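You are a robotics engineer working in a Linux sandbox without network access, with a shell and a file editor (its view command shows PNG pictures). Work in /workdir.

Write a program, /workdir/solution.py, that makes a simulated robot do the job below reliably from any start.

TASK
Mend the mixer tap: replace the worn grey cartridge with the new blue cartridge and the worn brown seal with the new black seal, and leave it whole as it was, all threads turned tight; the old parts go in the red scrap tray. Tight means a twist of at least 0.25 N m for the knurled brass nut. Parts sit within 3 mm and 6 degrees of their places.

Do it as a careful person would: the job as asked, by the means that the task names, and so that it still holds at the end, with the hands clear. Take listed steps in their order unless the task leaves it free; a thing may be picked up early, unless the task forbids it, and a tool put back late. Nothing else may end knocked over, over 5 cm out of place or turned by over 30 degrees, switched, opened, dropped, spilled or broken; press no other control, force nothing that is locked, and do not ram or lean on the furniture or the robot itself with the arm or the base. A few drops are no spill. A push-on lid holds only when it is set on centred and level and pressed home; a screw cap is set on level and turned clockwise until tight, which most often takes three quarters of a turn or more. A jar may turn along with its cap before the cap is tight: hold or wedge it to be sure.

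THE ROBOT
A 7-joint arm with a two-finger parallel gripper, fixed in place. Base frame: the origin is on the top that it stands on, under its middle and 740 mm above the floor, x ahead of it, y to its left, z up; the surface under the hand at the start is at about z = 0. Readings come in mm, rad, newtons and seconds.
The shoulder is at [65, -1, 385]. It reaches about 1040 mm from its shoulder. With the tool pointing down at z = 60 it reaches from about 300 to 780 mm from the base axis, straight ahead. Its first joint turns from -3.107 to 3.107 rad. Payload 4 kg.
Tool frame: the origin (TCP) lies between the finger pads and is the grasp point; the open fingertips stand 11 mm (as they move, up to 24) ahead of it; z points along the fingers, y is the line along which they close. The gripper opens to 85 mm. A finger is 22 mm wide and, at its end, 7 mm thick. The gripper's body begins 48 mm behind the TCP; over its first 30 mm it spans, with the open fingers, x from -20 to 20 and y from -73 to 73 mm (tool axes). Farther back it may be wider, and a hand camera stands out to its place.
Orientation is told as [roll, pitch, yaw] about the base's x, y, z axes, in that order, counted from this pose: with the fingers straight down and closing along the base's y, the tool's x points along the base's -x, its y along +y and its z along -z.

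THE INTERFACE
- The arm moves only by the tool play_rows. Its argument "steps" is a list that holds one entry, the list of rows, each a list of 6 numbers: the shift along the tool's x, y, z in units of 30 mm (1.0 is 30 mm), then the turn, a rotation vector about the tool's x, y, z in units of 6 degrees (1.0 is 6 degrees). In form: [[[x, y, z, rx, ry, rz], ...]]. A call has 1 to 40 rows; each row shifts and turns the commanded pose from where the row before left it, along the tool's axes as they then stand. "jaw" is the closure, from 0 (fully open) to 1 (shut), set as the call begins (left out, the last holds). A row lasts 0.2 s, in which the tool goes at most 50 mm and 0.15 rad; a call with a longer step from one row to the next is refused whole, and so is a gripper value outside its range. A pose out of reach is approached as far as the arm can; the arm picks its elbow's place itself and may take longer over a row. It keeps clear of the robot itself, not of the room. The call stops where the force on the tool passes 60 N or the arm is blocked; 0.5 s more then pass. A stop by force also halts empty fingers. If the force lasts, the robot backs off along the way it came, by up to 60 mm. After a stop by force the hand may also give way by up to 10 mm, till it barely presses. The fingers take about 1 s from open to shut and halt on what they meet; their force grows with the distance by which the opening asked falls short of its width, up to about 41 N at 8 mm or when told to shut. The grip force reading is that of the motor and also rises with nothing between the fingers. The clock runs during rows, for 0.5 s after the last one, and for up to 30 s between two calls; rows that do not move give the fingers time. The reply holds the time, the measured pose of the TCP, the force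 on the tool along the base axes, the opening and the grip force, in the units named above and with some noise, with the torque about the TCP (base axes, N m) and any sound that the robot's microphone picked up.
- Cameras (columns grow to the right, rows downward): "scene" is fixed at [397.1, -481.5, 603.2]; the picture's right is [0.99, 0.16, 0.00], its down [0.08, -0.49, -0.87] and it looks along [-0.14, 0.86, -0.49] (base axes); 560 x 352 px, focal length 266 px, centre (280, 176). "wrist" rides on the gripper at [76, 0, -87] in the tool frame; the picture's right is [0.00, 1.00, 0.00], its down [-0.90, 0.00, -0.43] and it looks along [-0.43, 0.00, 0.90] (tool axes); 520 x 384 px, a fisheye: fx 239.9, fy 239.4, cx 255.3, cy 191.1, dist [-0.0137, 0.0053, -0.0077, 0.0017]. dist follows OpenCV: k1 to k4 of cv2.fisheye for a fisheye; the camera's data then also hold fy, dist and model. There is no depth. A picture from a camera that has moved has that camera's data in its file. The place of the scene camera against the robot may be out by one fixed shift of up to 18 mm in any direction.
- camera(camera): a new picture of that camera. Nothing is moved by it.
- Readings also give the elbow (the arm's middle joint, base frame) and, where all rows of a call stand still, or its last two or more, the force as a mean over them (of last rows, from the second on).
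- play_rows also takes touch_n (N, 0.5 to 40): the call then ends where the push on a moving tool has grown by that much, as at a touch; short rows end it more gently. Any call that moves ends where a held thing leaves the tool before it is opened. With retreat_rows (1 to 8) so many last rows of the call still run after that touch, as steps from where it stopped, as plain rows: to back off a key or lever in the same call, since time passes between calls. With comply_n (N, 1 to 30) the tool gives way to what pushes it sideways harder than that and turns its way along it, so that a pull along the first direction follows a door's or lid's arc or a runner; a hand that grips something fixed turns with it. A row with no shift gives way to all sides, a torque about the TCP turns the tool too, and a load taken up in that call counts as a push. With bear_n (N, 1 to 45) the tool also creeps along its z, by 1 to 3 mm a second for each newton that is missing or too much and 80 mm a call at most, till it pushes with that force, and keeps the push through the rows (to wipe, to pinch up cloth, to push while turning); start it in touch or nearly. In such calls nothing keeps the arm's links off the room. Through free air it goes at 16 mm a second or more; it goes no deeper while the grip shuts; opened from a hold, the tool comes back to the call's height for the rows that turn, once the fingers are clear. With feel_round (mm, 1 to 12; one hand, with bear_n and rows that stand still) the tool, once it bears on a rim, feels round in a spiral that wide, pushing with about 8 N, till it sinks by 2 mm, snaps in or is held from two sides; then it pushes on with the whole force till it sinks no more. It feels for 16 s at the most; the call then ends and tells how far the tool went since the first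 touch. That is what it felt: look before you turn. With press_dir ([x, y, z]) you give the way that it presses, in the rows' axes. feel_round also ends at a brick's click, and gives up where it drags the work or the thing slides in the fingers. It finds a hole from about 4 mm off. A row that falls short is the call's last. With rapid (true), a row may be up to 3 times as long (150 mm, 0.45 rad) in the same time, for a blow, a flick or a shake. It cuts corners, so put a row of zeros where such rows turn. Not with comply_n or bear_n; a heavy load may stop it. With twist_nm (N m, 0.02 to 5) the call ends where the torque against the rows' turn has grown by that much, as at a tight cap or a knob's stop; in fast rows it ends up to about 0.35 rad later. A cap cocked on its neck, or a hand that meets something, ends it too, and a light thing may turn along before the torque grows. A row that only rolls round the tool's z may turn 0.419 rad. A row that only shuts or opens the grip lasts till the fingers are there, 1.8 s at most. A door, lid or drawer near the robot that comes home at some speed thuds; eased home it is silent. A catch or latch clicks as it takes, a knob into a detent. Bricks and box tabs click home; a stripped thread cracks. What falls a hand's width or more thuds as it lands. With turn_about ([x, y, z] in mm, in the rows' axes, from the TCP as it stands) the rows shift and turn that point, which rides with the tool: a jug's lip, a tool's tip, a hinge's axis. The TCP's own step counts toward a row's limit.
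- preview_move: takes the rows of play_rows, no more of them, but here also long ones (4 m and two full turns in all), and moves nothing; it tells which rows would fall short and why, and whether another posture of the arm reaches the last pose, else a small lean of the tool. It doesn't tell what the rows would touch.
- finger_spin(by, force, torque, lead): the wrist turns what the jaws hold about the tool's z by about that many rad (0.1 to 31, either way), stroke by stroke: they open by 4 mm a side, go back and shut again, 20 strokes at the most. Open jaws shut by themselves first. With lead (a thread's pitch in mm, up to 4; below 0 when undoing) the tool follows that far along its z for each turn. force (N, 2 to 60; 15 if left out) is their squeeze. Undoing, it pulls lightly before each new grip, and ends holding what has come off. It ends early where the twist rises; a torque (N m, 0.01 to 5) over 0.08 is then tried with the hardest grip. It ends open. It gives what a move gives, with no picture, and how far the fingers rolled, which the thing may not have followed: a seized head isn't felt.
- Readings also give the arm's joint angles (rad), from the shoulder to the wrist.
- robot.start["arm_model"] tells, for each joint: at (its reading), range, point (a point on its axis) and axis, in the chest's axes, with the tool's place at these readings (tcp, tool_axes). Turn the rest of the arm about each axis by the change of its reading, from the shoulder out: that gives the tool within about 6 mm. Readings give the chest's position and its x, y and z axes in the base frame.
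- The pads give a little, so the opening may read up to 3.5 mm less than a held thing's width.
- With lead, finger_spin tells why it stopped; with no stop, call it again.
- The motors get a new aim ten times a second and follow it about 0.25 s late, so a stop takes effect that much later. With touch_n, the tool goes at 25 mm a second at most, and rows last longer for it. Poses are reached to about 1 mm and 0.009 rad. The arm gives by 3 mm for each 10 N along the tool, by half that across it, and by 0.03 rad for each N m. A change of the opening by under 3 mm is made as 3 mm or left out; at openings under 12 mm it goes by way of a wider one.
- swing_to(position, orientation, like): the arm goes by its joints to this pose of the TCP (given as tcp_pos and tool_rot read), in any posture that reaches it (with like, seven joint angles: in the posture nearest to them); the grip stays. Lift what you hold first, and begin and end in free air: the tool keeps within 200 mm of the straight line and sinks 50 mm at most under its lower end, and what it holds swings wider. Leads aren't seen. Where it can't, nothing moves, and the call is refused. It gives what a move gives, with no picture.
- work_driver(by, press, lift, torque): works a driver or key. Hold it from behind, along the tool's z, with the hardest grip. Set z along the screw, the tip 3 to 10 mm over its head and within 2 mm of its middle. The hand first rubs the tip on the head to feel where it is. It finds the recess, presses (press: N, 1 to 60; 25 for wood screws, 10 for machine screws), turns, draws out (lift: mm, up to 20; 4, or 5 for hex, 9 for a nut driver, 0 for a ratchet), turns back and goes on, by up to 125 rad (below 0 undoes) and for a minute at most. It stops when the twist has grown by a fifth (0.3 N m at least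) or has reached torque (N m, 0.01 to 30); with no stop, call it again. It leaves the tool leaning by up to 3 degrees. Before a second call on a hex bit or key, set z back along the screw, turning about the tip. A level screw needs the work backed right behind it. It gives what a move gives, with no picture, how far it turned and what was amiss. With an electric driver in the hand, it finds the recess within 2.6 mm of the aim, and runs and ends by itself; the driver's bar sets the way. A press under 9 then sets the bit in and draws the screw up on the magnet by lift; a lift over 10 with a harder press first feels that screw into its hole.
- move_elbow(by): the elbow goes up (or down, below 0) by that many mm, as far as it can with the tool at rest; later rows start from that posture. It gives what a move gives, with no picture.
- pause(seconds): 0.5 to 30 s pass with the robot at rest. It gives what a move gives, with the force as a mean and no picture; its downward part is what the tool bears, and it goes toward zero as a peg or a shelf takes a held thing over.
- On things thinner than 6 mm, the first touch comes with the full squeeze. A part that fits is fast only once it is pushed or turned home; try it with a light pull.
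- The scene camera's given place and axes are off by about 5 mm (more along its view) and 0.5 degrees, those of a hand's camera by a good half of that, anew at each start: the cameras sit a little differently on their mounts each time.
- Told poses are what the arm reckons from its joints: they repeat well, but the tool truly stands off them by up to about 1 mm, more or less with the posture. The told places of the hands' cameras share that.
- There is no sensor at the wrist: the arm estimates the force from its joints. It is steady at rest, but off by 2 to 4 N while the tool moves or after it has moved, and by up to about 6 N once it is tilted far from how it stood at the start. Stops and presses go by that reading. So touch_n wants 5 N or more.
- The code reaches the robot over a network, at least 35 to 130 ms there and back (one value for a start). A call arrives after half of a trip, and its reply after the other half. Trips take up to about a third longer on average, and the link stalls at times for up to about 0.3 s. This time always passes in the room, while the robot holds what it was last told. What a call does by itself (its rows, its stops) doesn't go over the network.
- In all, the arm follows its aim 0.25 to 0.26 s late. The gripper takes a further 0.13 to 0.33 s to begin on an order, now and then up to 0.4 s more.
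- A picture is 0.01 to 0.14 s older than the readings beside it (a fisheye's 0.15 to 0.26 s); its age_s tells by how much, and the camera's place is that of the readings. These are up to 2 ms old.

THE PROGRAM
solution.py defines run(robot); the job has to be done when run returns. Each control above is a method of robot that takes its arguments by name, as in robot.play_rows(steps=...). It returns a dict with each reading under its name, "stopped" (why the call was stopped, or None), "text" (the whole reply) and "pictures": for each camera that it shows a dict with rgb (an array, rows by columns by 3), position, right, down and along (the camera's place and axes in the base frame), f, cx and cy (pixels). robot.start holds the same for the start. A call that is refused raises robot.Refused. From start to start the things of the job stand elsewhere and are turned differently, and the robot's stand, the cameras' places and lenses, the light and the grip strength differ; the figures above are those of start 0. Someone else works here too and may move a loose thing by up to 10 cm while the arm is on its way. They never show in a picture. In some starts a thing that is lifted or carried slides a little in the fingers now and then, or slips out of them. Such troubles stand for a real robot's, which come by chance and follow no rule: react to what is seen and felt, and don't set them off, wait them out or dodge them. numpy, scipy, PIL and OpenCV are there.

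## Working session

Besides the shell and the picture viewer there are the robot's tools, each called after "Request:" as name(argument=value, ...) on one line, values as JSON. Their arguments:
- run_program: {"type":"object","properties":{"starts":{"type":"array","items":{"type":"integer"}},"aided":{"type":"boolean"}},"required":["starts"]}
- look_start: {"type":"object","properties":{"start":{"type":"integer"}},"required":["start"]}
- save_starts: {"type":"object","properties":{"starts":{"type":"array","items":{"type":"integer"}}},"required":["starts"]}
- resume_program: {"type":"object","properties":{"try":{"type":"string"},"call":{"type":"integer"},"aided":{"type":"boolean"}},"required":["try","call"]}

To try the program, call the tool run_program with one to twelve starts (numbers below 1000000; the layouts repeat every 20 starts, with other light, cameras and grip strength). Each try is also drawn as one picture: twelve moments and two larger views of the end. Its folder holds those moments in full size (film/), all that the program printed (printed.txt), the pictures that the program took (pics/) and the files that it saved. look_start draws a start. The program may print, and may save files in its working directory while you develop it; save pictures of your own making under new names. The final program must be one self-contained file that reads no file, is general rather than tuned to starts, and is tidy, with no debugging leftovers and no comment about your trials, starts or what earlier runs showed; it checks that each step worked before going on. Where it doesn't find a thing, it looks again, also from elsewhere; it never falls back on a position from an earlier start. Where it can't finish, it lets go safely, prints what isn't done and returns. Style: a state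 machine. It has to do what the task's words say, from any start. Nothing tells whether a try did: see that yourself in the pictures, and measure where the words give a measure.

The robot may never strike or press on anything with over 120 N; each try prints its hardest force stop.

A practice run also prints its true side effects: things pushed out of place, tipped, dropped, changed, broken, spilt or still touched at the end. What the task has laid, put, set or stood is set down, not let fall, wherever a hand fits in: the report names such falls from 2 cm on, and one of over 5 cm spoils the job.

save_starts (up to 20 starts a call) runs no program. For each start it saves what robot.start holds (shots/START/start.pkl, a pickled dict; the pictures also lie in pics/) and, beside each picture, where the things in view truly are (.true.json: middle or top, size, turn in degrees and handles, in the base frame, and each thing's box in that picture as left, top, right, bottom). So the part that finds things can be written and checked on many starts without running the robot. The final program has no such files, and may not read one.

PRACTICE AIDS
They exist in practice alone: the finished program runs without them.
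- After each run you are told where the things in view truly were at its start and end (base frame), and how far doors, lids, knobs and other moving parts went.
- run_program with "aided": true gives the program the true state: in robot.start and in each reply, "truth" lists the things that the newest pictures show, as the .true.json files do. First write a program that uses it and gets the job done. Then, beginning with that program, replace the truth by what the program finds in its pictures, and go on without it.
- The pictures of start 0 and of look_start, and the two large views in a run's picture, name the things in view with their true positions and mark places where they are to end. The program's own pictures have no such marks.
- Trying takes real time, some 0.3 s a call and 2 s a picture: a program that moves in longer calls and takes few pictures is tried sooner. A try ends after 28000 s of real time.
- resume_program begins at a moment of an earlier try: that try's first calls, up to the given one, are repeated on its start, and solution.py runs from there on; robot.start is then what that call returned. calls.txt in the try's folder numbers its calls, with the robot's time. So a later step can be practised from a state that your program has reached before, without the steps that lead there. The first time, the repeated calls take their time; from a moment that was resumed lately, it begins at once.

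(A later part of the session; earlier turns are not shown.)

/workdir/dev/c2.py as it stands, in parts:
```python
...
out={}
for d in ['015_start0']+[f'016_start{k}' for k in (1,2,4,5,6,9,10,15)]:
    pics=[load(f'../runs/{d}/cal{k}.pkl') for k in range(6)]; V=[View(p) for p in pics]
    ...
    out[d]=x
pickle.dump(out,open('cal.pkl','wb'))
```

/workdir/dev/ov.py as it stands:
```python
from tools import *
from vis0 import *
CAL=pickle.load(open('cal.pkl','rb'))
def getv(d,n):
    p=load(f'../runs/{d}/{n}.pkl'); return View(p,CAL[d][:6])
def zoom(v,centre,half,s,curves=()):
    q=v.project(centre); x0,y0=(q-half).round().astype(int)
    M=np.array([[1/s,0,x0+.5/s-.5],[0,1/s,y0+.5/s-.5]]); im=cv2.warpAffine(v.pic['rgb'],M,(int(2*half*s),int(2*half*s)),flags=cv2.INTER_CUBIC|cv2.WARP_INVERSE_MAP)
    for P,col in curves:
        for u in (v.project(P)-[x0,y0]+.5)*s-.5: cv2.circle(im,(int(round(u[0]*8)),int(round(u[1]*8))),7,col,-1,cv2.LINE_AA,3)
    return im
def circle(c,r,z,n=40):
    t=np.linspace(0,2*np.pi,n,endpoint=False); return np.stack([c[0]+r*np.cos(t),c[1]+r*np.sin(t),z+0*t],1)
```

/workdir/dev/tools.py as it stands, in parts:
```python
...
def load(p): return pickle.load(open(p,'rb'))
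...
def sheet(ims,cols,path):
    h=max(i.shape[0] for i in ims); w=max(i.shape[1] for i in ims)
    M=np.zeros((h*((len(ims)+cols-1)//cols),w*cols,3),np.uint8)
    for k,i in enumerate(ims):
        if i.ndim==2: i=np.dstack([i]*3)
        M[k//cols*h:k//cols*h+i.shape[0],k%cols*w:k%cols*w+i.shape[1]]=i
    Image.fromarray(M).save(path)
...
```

Request:
run_program(starts=[23,27,28,31,32,33,34,36,37,38], aided=true)

```text
start 23: the program ran to its end; ended at 382 s after 241 calls; force stops 0; side effects: wj tap nut on the floor; wj tap seal old was dropped, not set down; wj tap cartridge old was dropped, not set down; picture: runs/019_start23/film.png
truly, at the start (base frame, mm): new blue cartridge middle [314.0, 263.0, 40.0], turned -15.0 degrees; new black seal middle [258.0, 278.0, 8.0], turned -15.0 degrees; chrome shroud middle [487.0, 213.0, 87.0], turned -7.0 degrees; mixer handle middle [483.0, 181.0, 119.0], turned -7.0 degrees; red scrap tray top [673.0, 171.0, 4.0], turned -7.0 degrees; spares tray middle [285.0, 271.0, 8.0], turned -15.0 degrees; tap leaflet middle [513.0, 449.0, 133.0], turned 0.0 degrees; basin mixer box middle [30.0, 528.0, 30.0], turned -4.0 degrees
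truly, at the end (base frame, mm):

start 27: the program ran to its end; ended at 387 s after 241 calls; force stops 0; side effects: none; picture: runs/019_start27/film.png
truly, at the start (base frame, mm): new blue cartridge middle [318.0, 236.0, 40.0], turned -13.0 degrees; new black seal middle [262.0, 249.0, 8.0], turned -13.0 degrees; chrome shroud middle [514.0, 246.0, 87.0], turned -4.0 degrees; mixer handle middle [512.0, 215.0, 119.0], turned -4.0 degrees; red scrap tray top [702.0, 214.0, 4.0], turned -4.0 degrees; spares tray middle [289.0, 243.0, 8.0], turned -13.0 degrees
truly, at the end (base frame, mm): new blue cartridge middle [691.0, 183.0, 20.0], turned -139.0 degrees; new black seal middle [559.0, 155.0, 17.0], turned 18.0 degrees; pressure ring middle [435.0, 258.0, 18.0], turned -98.0 degrees; chrome shroud middle [709.0, 243.0, 29.0], turned 88.0 degrees; mixer handle middle [352.0, 112.0, 13.0], turned 6.0 degrees; knurled brass nut middle [385.0, 215.0, 16.0], turned 108.0 degrees; worn grey cartridge middle [262.0, -23.0, 15.0], turned -86.0 degrees; worn brown seal middle [554.0, 171.0, 16.0], turned 128.0 degrees; red scrap tray top [702.0, 213.0, 4.0], turned -3.0 degrees; red scrap tray middle [702.0, 213.0, 8.0], turned -3.0 degrees; tap leaflet middle [451.0, 499.0, 133.0], turned 15.0 degrees; spares tray middle [286.0, 245.0, 8.0], turned -13.0 degrees

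start 28: the program ran to its end; ended at 380 s after 240 calls; force stops 0; side effects: wj tap seal old was dropped, not set down; wj tap cartridge old was dropped, not set down; picture: runs/019_start28/film.png
truly, at the start (base frame, mm): new blue cartridge middle [302.0, 243.0, 40.0], turned 9.0 degrees; new black seal middle [245.0, 234.0, 8.0], turned 9.0 degrees; chrome shroud middle [352.0, 434.0, 87.0], turned 39.0 degrees; mixer handle middle [372.0, 410.0, 119.0], turned 39.0 degrees; red scrap tray top [512.0, 539.0, 4.0], turned 39.0 degrees; spares tray middle [272.0, 238.0, 8.0], turned 9.0 degrees
truly, at the end (base frame, mm): new blue cartridge middle [591.0, 309.0, 15.0], turned 29.0 degrees; new black seal middle [357.0, 218.0, 15.0], turned -13.0 degrees; pressure ring middle [598.0, 448.0, 4.0], turned 39.0 degrees; chrome shroud middle [450.0, 400.0, 19.0], turned 30.0 degrees; mixer handle middle [567.0, 610.0, 26.0], turned -126.0 degrees; knurled brass nut middle [296.0, 334.0, 16.0], turned 49.0 degrees; worn grey cartridge middle [144.0, 372.0, 15.0], turned -167.0 degrees; worn brown seal middle [241.0, 66.0, 17.0], turned 31.0 degrees; red scrap tray top [517.0, 545.0, 4.0], turned 36.0 degrees; red scrap tray middle [517.0, 545.0, 8.0], turned 36.0 degrees; spares tray middle [272.0, 238.0, 8.0], turned 9.0 degrees; tap leaflet middle [109.0, 607.0, 133.0], turned 32.0 degrees

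start 31: the program ran to its end; ended at 236 s after 143 calls; force stops 0; side effects: none; picture: runs/019_start31/film.png
truly, at the start (base frame, mm): new blue cartridge middle [397.0, 165.0, 40.0], turned 24.0 degrees; new black seal middle [344.0, 141.0, 8.0], turned 24.0 degrees; chrome shroud middle [522.0, 253.0, 87.0], turned 0.0 degrees; mixer handle middle [523.0, 222.0, 119.0], turned 0.0 degrees; red scrap tray top [713.0, 234.0, 4.0], turned 0.0 degrees; tap leaflet middle [431.0, 508.0, 133.0], turned 18.0 degrees; spares tray middle [370.0, 153.0, 8.0], turned 24.0 degrees; red scrap tray middle [713.0, 234.0, 8.0], turned 0.0 degrees
truly, at the end (base frame, mm): 
crash

start 32: the program ran to its end; ended at 368 s after 239 calls; force stops 0; side effects: wj tap cartridge old was dropped, not set down; wj tap seal old was dropped, not set down; picture: runs/019_start32/film.png
truly, at the start (base frame, mm): new blue cartridge middle [302.0, 248.0, 40.0], turned 27.0 degrees; new black seal middle [250.0, 222.0, 8.0], turned 27.0 degrees; chrome shroud middle [486.0, 328.0, 87.0], turned 5.0 degrees; mixer handle middle [489.0, 297.0, 119.0], turned 5.0 degrees; red scrap tray top [677.0, 326.0, 4.0], turned 5.0 degrees; tap leaflet middle [390.0, 524.0, 133.0], turned -5.0 degrees; spares tray middle [275.0, 235.0, 8.0], turned 27.0 degrees; red scrap tray middle [677.0, 326.0, 8.0], turned 5.0 degrees
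truly, at the end (base frame, mm): new blue cartridge middle [404.0, 204.0, 19.0], turned -138.0 degrees; new black seal middle [371.0, 334.0, 4.0], turned -171.0 degrees; pressure ring middle [557.0, 95.0, 4.0], turned 7.0 degrees; chrome shroud middle [369.0, 191.0, 19.0], turned 17.0 degrees; mixer handle middle [643.0, 122.0, 13.0], turned -30.0 degrees; worn grey cartridge middle [623.0, 168.0, 15.0], turned -48.0 degrees; worn brown seal middle [401.0, 224.0, 4.0], turned -29.0 degrees; red scrap tray top [687.0, 328.0, 4.0], turned 4.0 degrees; tap leaflet middle [390.0, 524.0, 133.0], turned -5.0 degrees; red scrap tray middle [687.0, 328.0, 8.0], turned 4.0 degrees; spares tray middle [275.0, 235.0, 8.0], turned 27.0 degrees

start 33: the program ran to its end; ended at 374 s after 246 calls; force stops 0; side effects: wj tap cartridge old was dropped, not set down; wj tap seal old was dropped, not set down; picture: runs/019_start33/film.png
truly, at the start (base frame, mm): new blue cartridge middle [406.0, 114.0, 40.0], turned -20.0 degrees; new black seal middle [351.0, 134.0, 8.0], turned -20.0 degrees; chrome shroud middle [502.0, 279.0, 87.0], turned 1.0 degrees; mixer handle middle [503.0, 248.0, 119.0], turned 1.0 degrees; red scrap tray top [692.0, 263.0, 4.0], turned 1.0 degrees; spares tray middle [378.0, 124.0, 8.0], turned -20.0 degrees
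truly, at the end (base frame, mm):

start 34: the program ran to its end; ended at 395 s after 240 calls; force stops 0; side effects: wj tap nut on the floor; wj tap cartridge old was dropped, not set down; wj tap seal old was dropped, not set down; picture: runs/019_start34/film.png
truly, at the start (base frame, mm): new blue cartridge middle [264.0, 291.0, 40.0], turned -9.0 degrees; new black seal middle [206.0, 300.0, 8.0], turned -9.0 degrees; chrome shroud middle [438.0, 278.0, 87.0], turned 6.0 degrees; mixer handle middle [441.0, 247.0, 119.0], turned 6.0 degrees; red scrap tray top [629.0, 278.0, 4.0], turned 6.0 degrees; tap leaflet middle [526.0, 555.0, 133.0], turned 3.0 degrees
truly, at the end (base frame, mm): new blue cartridge middle [474.0, -91.0, 15.0], turned 89.0 degrees; new black seal middle [396.0, 300.0, 12.0], turned -70.0 degrees; pressure ring middle [266.0, -100.0, 4.0], turned -29.0 degrees; chrome shroud middle [306.0, 178.0, 19.0], turned 26.0 degrees; mixer handle middle [590.0, 229.0, 13.0], turned 156.0 degrees; worn grey cartridge middle [452.0, 151.0, 18.0], turned -133.0 degrees; worn brown seal middle [91.0, 233.0, 4.0], turned 133.0 degrees; red scrap tray top [638.0, 287.0, 4.0], turned 2.0 degrees; red scrap tray middle [638.0, 287.0, 8.0], turned 2.0 degrees; spares tray middle [234.0, 296.0, 8.0], turned -9.0 degrees; tap leaflet middle [526.0, 555.0, 133.0], turned 3.0 degrees

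start 36: the program ran to its end; ended at 231 s after 144 calls; force stops 0; side effects: none; picture: runs/019_start36/film.png
truly, at the start (base frame, mm): new blue cartridge middle [401.0, -51.0, 40.0], turned -28.0 degrees; new black seal middle [350.0, -23.0, 8.0], turned -28.0 degrees; chrome shroud middle [562.0, -149.0, 87.0], turned -39.0 degrees; mixer handle middle [543.0, -173.0, 119.0], turned -39.0 degrees; red scrap tray top [698.0, -283.0, 4.0], turned -39.0 degrees; spares tray middle [375.0, -37.0, 8.0], turned -28.0 degrees
truly, at the end (base frame, mm): 
crash

start 37: the program ran to its end; ended at 300 s after 207 calls; force stops 0; side effects: wj tap seal old was dropped, not set down; wj tap cartridge old was dropped, not set down; picture: runs/019_start37/film.png
truly, at the start (base frame, mm): new blue cartridge middle [303.0, 183.0, 40.0], turned 2.0 degrees; new black seal middle [246.0, 181.0, 8.0], turned 2.0 degrees; chrome shroud middle [491.0, 217.0, 87.0], turned -4.0 degrees; mixer handle middle [489.0, 185.0, 119.0], turned -4.0 degrees; red scrap tray top [679.0, 184.0, 4.0], turned -4.0 degrees
truly, at the end (base frame, mm):

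start 38: the program ran to its end; ended at 393 s after 238 calls; force stops 0; side effects: wj tap cartridge old was dropped, not set down; wj tap seal old was dropped, not set down; picture: runs/019_start38/film.png
truly, at the start (base frame, mm): new blue cartridge middle [352.0, 211.0, 40.0], turned 39.0 degrees; new black seal middle [307.0, 174.0, 8.0], turned 39.0 degrees; chrome shroud middle [526.0, 240.0, 87.0], turned 0.0 degrees; mixer handle middle [526.0, 209.0, 119.0], turned 0.0 degrees; red scrap tray top [716.0, 221.0, 4.0], turned 0.0 degrees; tap leaflet middle [436.0, 518.0, 133.0], turned -7.0 degrees; spares tray middle [329.0, 192.0, 8.0], turned 39.0 degrees; red scrap tray middle [716.0, 221.0, 8.0], turned 0.0 degrees
truly, at the end (base frame, mm):
```

```bash
cd /workdir; for s in 23 27 28 31 32 33 34 36 37 38; do echo == $s; cut -c1-150 runs/019_start$s/log.txt | grep -v '^    ' | grep -v 'File' | sed 's/dropped at //; s/yaw.*\[/[/' | tail -n 12 | tr '\n' ';'; echo; done; tail -n 1 runs/019_start27/log.txt
```

```text
== 23
handle -108 -162 158 lies [-101.   50.   13.] tilt 0 [0.0, 25.0];shroud 67 -13 165 lies [230. -28.  23.] tilt 180 [4.0, 42.0];nut 22 -111 165 lies [ 761. -476. -718.] tilt 90 [-748.0, -687.0];ring -210 -140 100 lies [-212. -141.    4.] tilt 0 [0.0, 7.0];oldseal 101 -68 165 lies [ 99. -69. 151.] tilt 13 [142.0, 160.0];oldcart -32 -159 129 lies [ 0.  0. 89.] tilt 0 [53.0, 125.0];cart -103 -21 165 lies [-178.   29.   40.] tilt 0 [4.0, 76.0];seal 105 -158 122 lies [-235.   37.    8.] tilt 0 [4.0, 12.0];{'stopped': None, 'text': 'would fall short: row 3 (row 3: joint 4 at its end (1 is at the shoulder); short by 249.0 mm and 0.0 rad; no clear posture ;
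== 27
handle -140 -93 132 lies [-152. -145.   13.] tilt 0 [0.0, 25.0];shroud 167 -112 136 lies [192.  10.  29.] tilt 90 [-1.0, 59.0];nut -32 -160 153 lies [-127.  -40.   16.] tilt 180 [0.0, 32.0];ring -59 -12 165 lies [-80.   6.  18.] tilt 90 [-7.0, 42.0];oldseal 99 -148 95 lies [ 46. -72.  16.] tilt 90 [-7.0, 39.0];oldcart -140 -210 102 lies [-233. -286.   15.] tilt 90 [-8.0, 38.0];cart 83 -16 165 lies [181. -50.  20.] tilt 89 [4.0, 36.0];seal 27 -133 112 lies [ 51. -88.  17.] tilt 91 [-6.0, 39.0];{'stopped': None, 'text': 'would fall short: row 3 (row 3: joint 4 at its end (1 is at the shoulder); short by 288.0 mm and 0.0 rad; no clear posture ;
== 28
handle 107 -21 165 lies [278.   1.  26.] tilt 90 [3.0, 50.0];shroud 39 -196 118 lies [ 55. -88.  19.] tilt 180 [0.0, 38.0];nut -105 -70 165 lies [-106.  -42.   16.] tilt 0 [0.0, 32.0];ring 215 -144 98 lies [ 200. -144.    4.] tilt 0 [0.0, 7.0];oldseal -42 -212 145 lies [-318. -216.   17.] tilt 90 [-5.0, 38.0];oldcart -82 -16 165 lies [-201.   83.   15.] tilt 90 [-8.0, 39.0];cart 128 -192 117 lies [ 107. -248.   15.] tilt 90 [-3.0, 34.0];seal -111 -166 129 lies [-132. -171.   15.] tilt 52 [-3.0, 33.0];{'stopped': None, 'text': 'would fall short: row 3 (row 3: joint 4 at its end (1 is at the shoulder); short by 218.0 mm and 0.0 rad; no clear posture ;
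== 31
handle -99 -66 165 lies [-178.   21.   13.] tilt 0 [0.0, 25.0];shroud 204 -136 164 lies [ 201. -138.  154.] tilt 12 [128.0, 180.0];nut -38 -189 102 lies [ 0.  0. 85.] tilt 0 [69.0, 101.0];Traceback (most recent call last):;KeyError: 'pressure ring';;
== 32
handle 119 -178 161 lies [ 139. -218.   13.] tilt 0 [0.0, 25.0];shroud -139 -208 150 lies [-125. -126.   19.] tilt 0 [0.0, 38.0];nut 92 -18 165 lies [218. 442.  22.] tilt 90 [-9.0, 54.0];ring 47 -235 127 lies [  50. -238.    4.] tilt 0 [0.0, 7.0];oldseal -112 -75 145 lies [ -89. -106.    4.] tilt 0 [0.0, 8.0];oldcart 212 -142 138 lies [ 123. -171.   15.] tilt 90 [-7.0, 37.0];cart -24 -123 165 lies [ -92. -116.   19.] tilt 84 [-9.0, 46.0];seal -94 -19 165 lies [-114.   16.    4.] tilt 0 [0.0, 8.0];{'stopped': None, 'text': 'would fall short: row 3 (row 3: joint 4 at its end (1 is at the shoulder); short by 312.0 mm and 0.0 rad; no clear posture ;
== 33
handle 128 -192 119 lies [ 121. -208.   13.] tilt 0 [0.0, 25.0];shroud -107 -160 123 lies [ -85. -162.   23.] tilt 0 [4.0, 42.0];nut 64 -13 165 lies [371. 142.  22.] tilt 90 [-9.0, 53.0];ring 39 -194 124 lies [  48. -184.   18.] tilt 90 [-6.0, 41.0];oldseal -103 -69 165 lies [-101.  -66.  152.] tilt 3 [147.0, 157.0];oldcart 152 -102 154 lies [ 0.  0. 90.] tilt 1 [54.0, 126.0];cart -24 -121 165 lies [ -85. -162.   40.] tilt 0 [4.0, 76.0];seal -62 -12 165 lies [-154. -142.    8.] tilt 0 [4.0, 12.0];{'stopped': None, 'text': 'would fall short: row 3 (row 3: joint 4 at its end (1 is at the shoulder); short by 291.0 mm and 0.0 rad; no clear posture ;
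== 34
handle 138 -206 156 lies [124. -56.  24.] tilt 70 [-1.0, 48.0];shroud -122 -182 101 lies [-142.  -86.   19.] tilt 180 [0.0, 38.0];nut 107 -21 165 lies [ 155. -658. -700.] tilt 114 [-734.0, -666.0];ring 25 -126 165 lies [  21. -125.    4.] tilt 0 [0.0, 7.0];oldseal -215 -144 158 lies [-350.   -8.    4.] tilt 0 [0.0, 8.0];oldcart 97 -65 165 lies [   1. -128.   18.] tilt 90 [0.0, 36.0];cart -40 -201 111 lies [  -3. -371.   15.] tilt 90 [-5.0, 35.0];seal -60 -12 165 lies [-39.  26.  12.] tilt 180 [8.0, 16.0];{'stopped': None, 'text': 'would fall short: row 3 (row 3: joint 4 at its end (1 is at the shoulder); short by 227.0 mm and 0.0 rad; no clear posture ;
== 36
handle -186 -124 158 lies [-182. -155.   13.] tilt 0 [0.0, 25.0];shroud 181 -121 142 lies [ 181. -122.  131.] tilt 12 [106.0, 156.0];nut -36 -181 114 lies [ 0.  0. 85.] tilt 0 [69.0, 101.0];Traceback (most recent call last):;KeyError: 'pressure ring';;
== 37
handle 179 -120 159 lies [ 130. -129.   13.] tilt 0 [0.0, 25.0];shroud -24 -120 165 lies [ -52. -258.   19.] tilt 0 [0.0, 38.0];nut -92 -18 165 lies [-233.  -82.   26.] tilt 90 [-5.0, 58.0];ring 136 -203 139 lies [ 140. -194.    4.] tilt 0 [0.0, 7.0];oldseal -73 -109 102 lies [ -72. -110.   82.] tilt 2 [77.0, 87.0];oldcart 78 -16 165 lies [-1. -1. 91.] tilt 3 [54.0, 128.0];{'stopped': None, 'text': 'would fall short: row 3 (row 3: joint 4 at its end (1 is at the shoulder); short by 137.0 mm and 0.0 rad; no clear posture ;
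== 38
handle 82 -123 103 lies [ 117. -150.   16.] tilt 90 [-12.0, 45.0];shroud -63 -94 165 lies [-265.  117.   19.] tilt 180 [0.0, 38.0];nut 90 -18 165 lies [278. -36.  20.] tilt 180 [4.0, 36.0];ring 43 -214 120 lies [  37. -218.  100.] tilt 17 [89.0, 110.0];oldseal -201 -134 150 lies [ 0.  0. 87.] tilt 0 [83.0, 91.0];oldcart 153 -102 139 lies [ 0.  0. 89.] tilt 0 [53.0, 125.0];cart -48 -244 128 lies [-174.  -29.   40.] tilt 0 [4.0, 76.0];seal -77 -15 165 lies [-219.  -66.    8.] tilt 0 [4.0, 12.0];{'stopped': None, 'text': 'would fall short: row 3 (row 3: joint 4 at its end (1 is at the shoulder); short by 275.0 mm and 0.0 rad; no clear posture ;
{'stopped': None, 'text': 'would fall short: row 3 (row 3: joint 4 at its end (1 is at the shoulder); short by 288.0 mm and 0.0 rad; no clear posture reaches the last pose from here)', 'would fall short': 'row 3 (row 3: joint 4 at its end (1 is at the shoulder); short by 288.0 mm and 0.0 rad; no clear posture reaches the last pose from here)', 'truth': [{'name': 'new blue cartridge', 'centre': [691.0, 183.0, 20.0], 'size': [36.0, 30.0, 72.0], 'yaw': -139.0, 'tilt': 89, 'foot_top_z': [4.0, 36.0]}, {'name': 'new black seal', 'centre': [559.0, 155.0, 17.0], 'size': [33.0, 33.0, 8.0], 'yaw': 18.0, 'tilt': 91, 'foot_top_z': [-6.0, 39.0]}, {'name': 'pressure ring', 'centre': [435.0, 258.0, 18.0], 'size': [35.0, 35.0, 7.0], 'yaw': -98.0, 'tilt': 90, 'foot_top_z': [-7.0, 42.0]}, {'name': 'chrome shroud', 'centre': [709.0, 243.0, 29.0], 'size': [51.0, 51.0, 38.0], 'yaw': 88.0, 'tilt': 90, 'foot_top_z': [-2.0, 61.0]}, {'name': 'mixer handle', 'centre': [352.0, 112.0, 13.0], 'size': [42.0, 104.0, 25.0], 'yaw': 6.0, 'tilt': 0, 'foot_top_z': [0.0, 25.0]}, {'name': 'worn grey cartridge', 'centre': [262.0, -23.0, 15.0], 'size': [36.0, 30.0, 72.0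], 'yaw': -86.0, 'tilt': 90, 'foot_top_z': [-8.0, 38.0]}, {'name': 'worn brown seal', 'centre': [554.0, 171.0, 16.0], 'size': [33.0, 33.0, 8.0], 'yaw': 128.0, 'tilt': 90, 'foot_top_z': [-7.0, 39.0]}, {'name': 'red scrap tray', 'top': [702.0, 213.0, 4.0], 'size': [140.0, 100.0], 'yaw': -3.0}, {'name': 'red scrap tray', 'centre': [702.0, 213.0, 8.0], 'size': [150.0, 110.0, 16.0], 'yaw': -3.0, 'tilt': 0, 'foot_top_z': [0.0, 16.0]}, {'name': 'tap leaflet', 'centre': [451.0, 499.0, 133.0], 'size': [420.0, 193.0, 265.0], 'yaw': 15.0, 'tilt': 0, 'foot_top_z': [0.0, 265.0]}, {'name': 'spares tray', 'centre': [286.0, 245.0, 8.0], 'size': [150.0, 110.0, 16.0], 'yaw': -13.0, 'tilt': 0, 'foot_top_z': [0.0, 16.0]}], 'pictures': {}}
```

```bash
cd /workdir/dev; python - <<'E'
from tools import *
for d,ns in [('019_start31','shroud_tilted shroud_w0 shroud_w1 shroud_w2 nut_tilted'),('019_start23','oldseal_tilted oldseal_w0 oldseal_w1 oldseal_w2 oldcart_tilted')]:
    for n in ns.split():
        p=load(f'../runs/{d}/{n}.pkl'); print(d,n,np.round(p['q'],2),p['tcp'],p['rot'],p['width'],len(p['truth'] or []))
sheet([load(f'../runs/019_start31/{n}.pkl')['rgb'] for n in 'shroud_tilted shroud_w0 shroud_w1'.split()],3,'/tmp/a.png')
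E
```

```text
019_start31 shroud_tilted [ 0.22  1.44  0.14  0.04 -0.03  1.84 -1.78] [725.3, 116.0, 163.7] [0.152, 0.15, 1.567] 50.9 9
019_start31 shroud_w0 [ 0.18  0.92  0.13  0.88 -0.18  1.26 -1.62] [717.8, 109.7, 260.0] [-0.075, -0.07, 1.588] 85.1 0
019_start31 shroud_w1 [ 0.19  1.02  0.13  0.97 -0.19  1.08 -1.6 ] [721.9, 114.1, 170.1] [-0.073, -0.07, 1.588] 85.1 0
019_start31 shroud_w2 [ 0.02  1.05 -0.31  0.96  0.24  1.09  0.27] [721.9, 113.8, 169.7] [-0.025, 0.098, -2.601] 85.1 0
019_start31 nut_tilted [ 0.49  0.89  0.68  1.84 -0.87  0.89 -0.86] [483.6, 63.9, 102.9] [0.108, -0.126, 1.572] 44.8 0
019_start23 oldseal_tilted [ 0.26  0.88 -0.01  1.31  0.04  1.09 -1.98] [579.1, 133.7, 165.4] [0.117, 0.08, 1.452] 16.0 11
019_start23 oldseal_w0 [ 0.24  0.66 -0.02  1.4   0.01  1.08 -1.95] [579.4, 133.0, 261.1] [-0.003, 0.0, 1.447] 85.2 0
019_start23 oldseal_w1 [ 0.23  0.78 -0.03  1.51  0.03  0.86 -1.97] [577.0, 132.2, 170.1] [-0.003, 0.002, 1.447] 85.2 0
019_start23 oldseal_w2 [-0.06  0.86 -0.56  1.49  0.52  0.94 -0.24] [577.4, 132.2, 170.4] [0.002, 0.0, -2.734] 85.2 0
019_start23 oldcart_tilted [ 0.07  0.65 -0.08  2.03  0.04  0.5  -1.87] [435.6, 59.2, 129.3] [0.049, -0.016, 1.45] 22.0 0
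```

View /tmp/a.png

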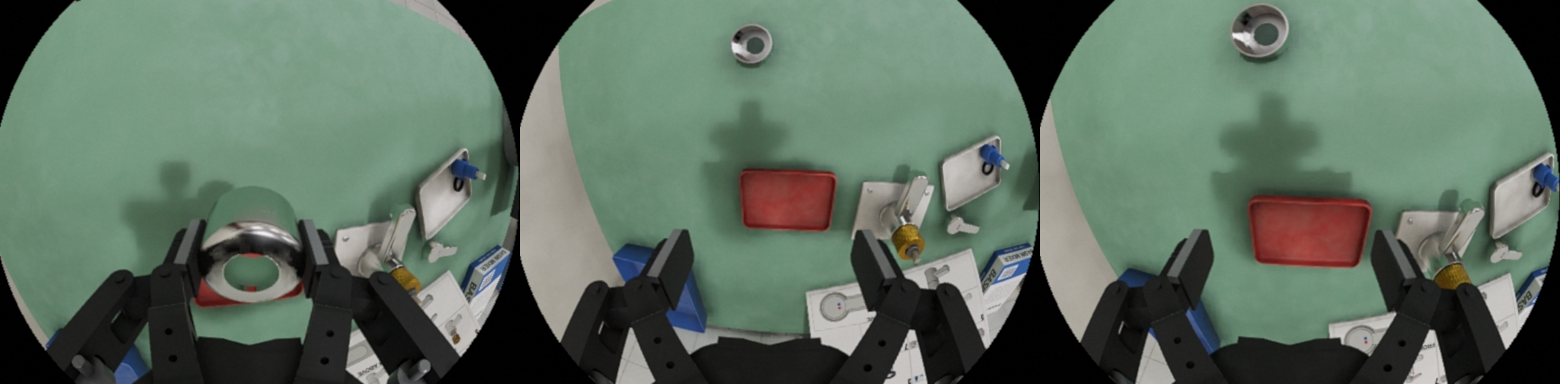

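```bash
cd /workdir/dev; sed -i "s/for k in (1,2,4,5,6,9,10,15)\]:/for k in (1,2,4,5,6,9,10,15)]+[f'019_start{k}' for k in (23,27,28,31,32,33,34,36,37,38)]:/" c2.py; sed -i "s/^pickle.dump/out['017_start9']=out['016_start9']\npickle.dump/" c2.py; python c2.py 1 0 | tail -n 10 | cut -c1-200
cat > t6.py <<'E'
from ov import *
N={'cart':'new blue cartridge','seal':'new black seal','ring':'pressure ring','nut':'knurled brass nut','shroud':'chrome shroud','handle':'mixer handle','oldcart':'worn grey cartridge','oldseal':'worn brown seal'}
ims=[]
for d,k in [('019_start38','handle'),('017_start9','handle'),('019_start34','handle'),('019_start27','shroud'),('019_start28','shroud'),('019_start37','nut'),('019_start27','nut'),('019_start28','cart'),('019_start32','oldcart'),('019_start33','ring'),('019_start27','oldseal'),('019_start27','seal')]:
    for w in ('w1','w2'):
        v=getv(d,f'{k}_{w}'); t={x['name']:x for x in v.pic['truth']}[N[k]]
        ims.append(zoom(v,t['centre'],52 if k=='handle' else 40,2.5 if k=='handle' else 3.25))
sheet(ims,6,'/tmp/a.png')
E
python t6.py
```

```text
019_start23 [ 0.39  3.34 -0.13] [-0.08  0.06  0.04] tap [-1.01  0.18] 0.24 plate [69.59 59.78  5.  ] dots [ -3.03  -8.91 131.23   3.86  -8.94 131.3 ] rms 0.11 736
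019_start27 [-0.12  2.35 -2.46] [-0.14  0.35  0.2 ] tap [-0.47 -0.05] 0.28 plate [69.51 59.64  5.  ] dots [ -3.18  -8.33 130.98   3.73  -8.39 131.16] rms 0.11 732
019_start28 [-0.79  1.2   0.41] [-0.1  -0.34 -0.19] tap [-0.6   0.55] 0.17 plate [69.64 59.72  5.  ] dots [ -3.35  -8.85 130.65   3.62  -8.91 130.69] rms 0.1 736
019_start31 [ 1.37 -0.51  2.51] [ 0.11 -0.1   0.19] tap [ 1.6  -0.34] 0.73 plate [69.56 59.76  5.  ] dots [ -3.82  -8.33 130.79   3.08  -8.41 130.92] rms 0.15 722
019_start32 [ 2.49 -0.71  2.81] [-0.04  0.21  0.01] tap [-0.69  0.38] 0.35 plate [69.46 59.57  5.  ] dots [ -3.1   -8.73 130.63   3.79  -8.77 130.67] rms 0.11 717
019_start33 [-0.9   0.99  0.01] [ 0.25  0.06 -0.01] tap [-0.47  1.32] 0.38 plate [69.51 59.65  5.  ] dots [ -3.48  -8.99 130.72   3.37  -9.02 130.75] rms 0.13 736
019_start34 [-0.61  3.17  1.88] [ 0.01 -0.06  0.13] tap [-0.26 -0.65] 0.57 plate [69.39 59.52  5.  ] dots [ -3.16  -8.52 130.81   3.75  -8.57 130.9 ] rms 0.12 737
019_start36 [-0.57 -0.27 -3.71] [-0.36  0.15  0.08] tap [1.32 0.7 ] 0.67 plate [69.58 59.66  5.  ] dots [ -3.56  -8.85 131.41   3.29  -8.89 131.58] rms 0.13 731
019_start37 [ 1.    1.1  -1.96] [-0.18 -0.33 -0.08] tap [ 0.18 -1.37] 0.11 plate [69.45 59.57  5.  ] dots [ -3.11  -8.49 131.34   3.79  -8.51 131.42] rms 0.15 733
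019_start38 [0.01 1.14 0.68] [ 0.2  -0.32 -0.21] tap [-0.35 -0.6 ] -0.11 plate [69.45 59.55  5.  ] dots [ -3.09  -8.36 131.27   3.78  -8.37 131.31] rms 0.1 736
```

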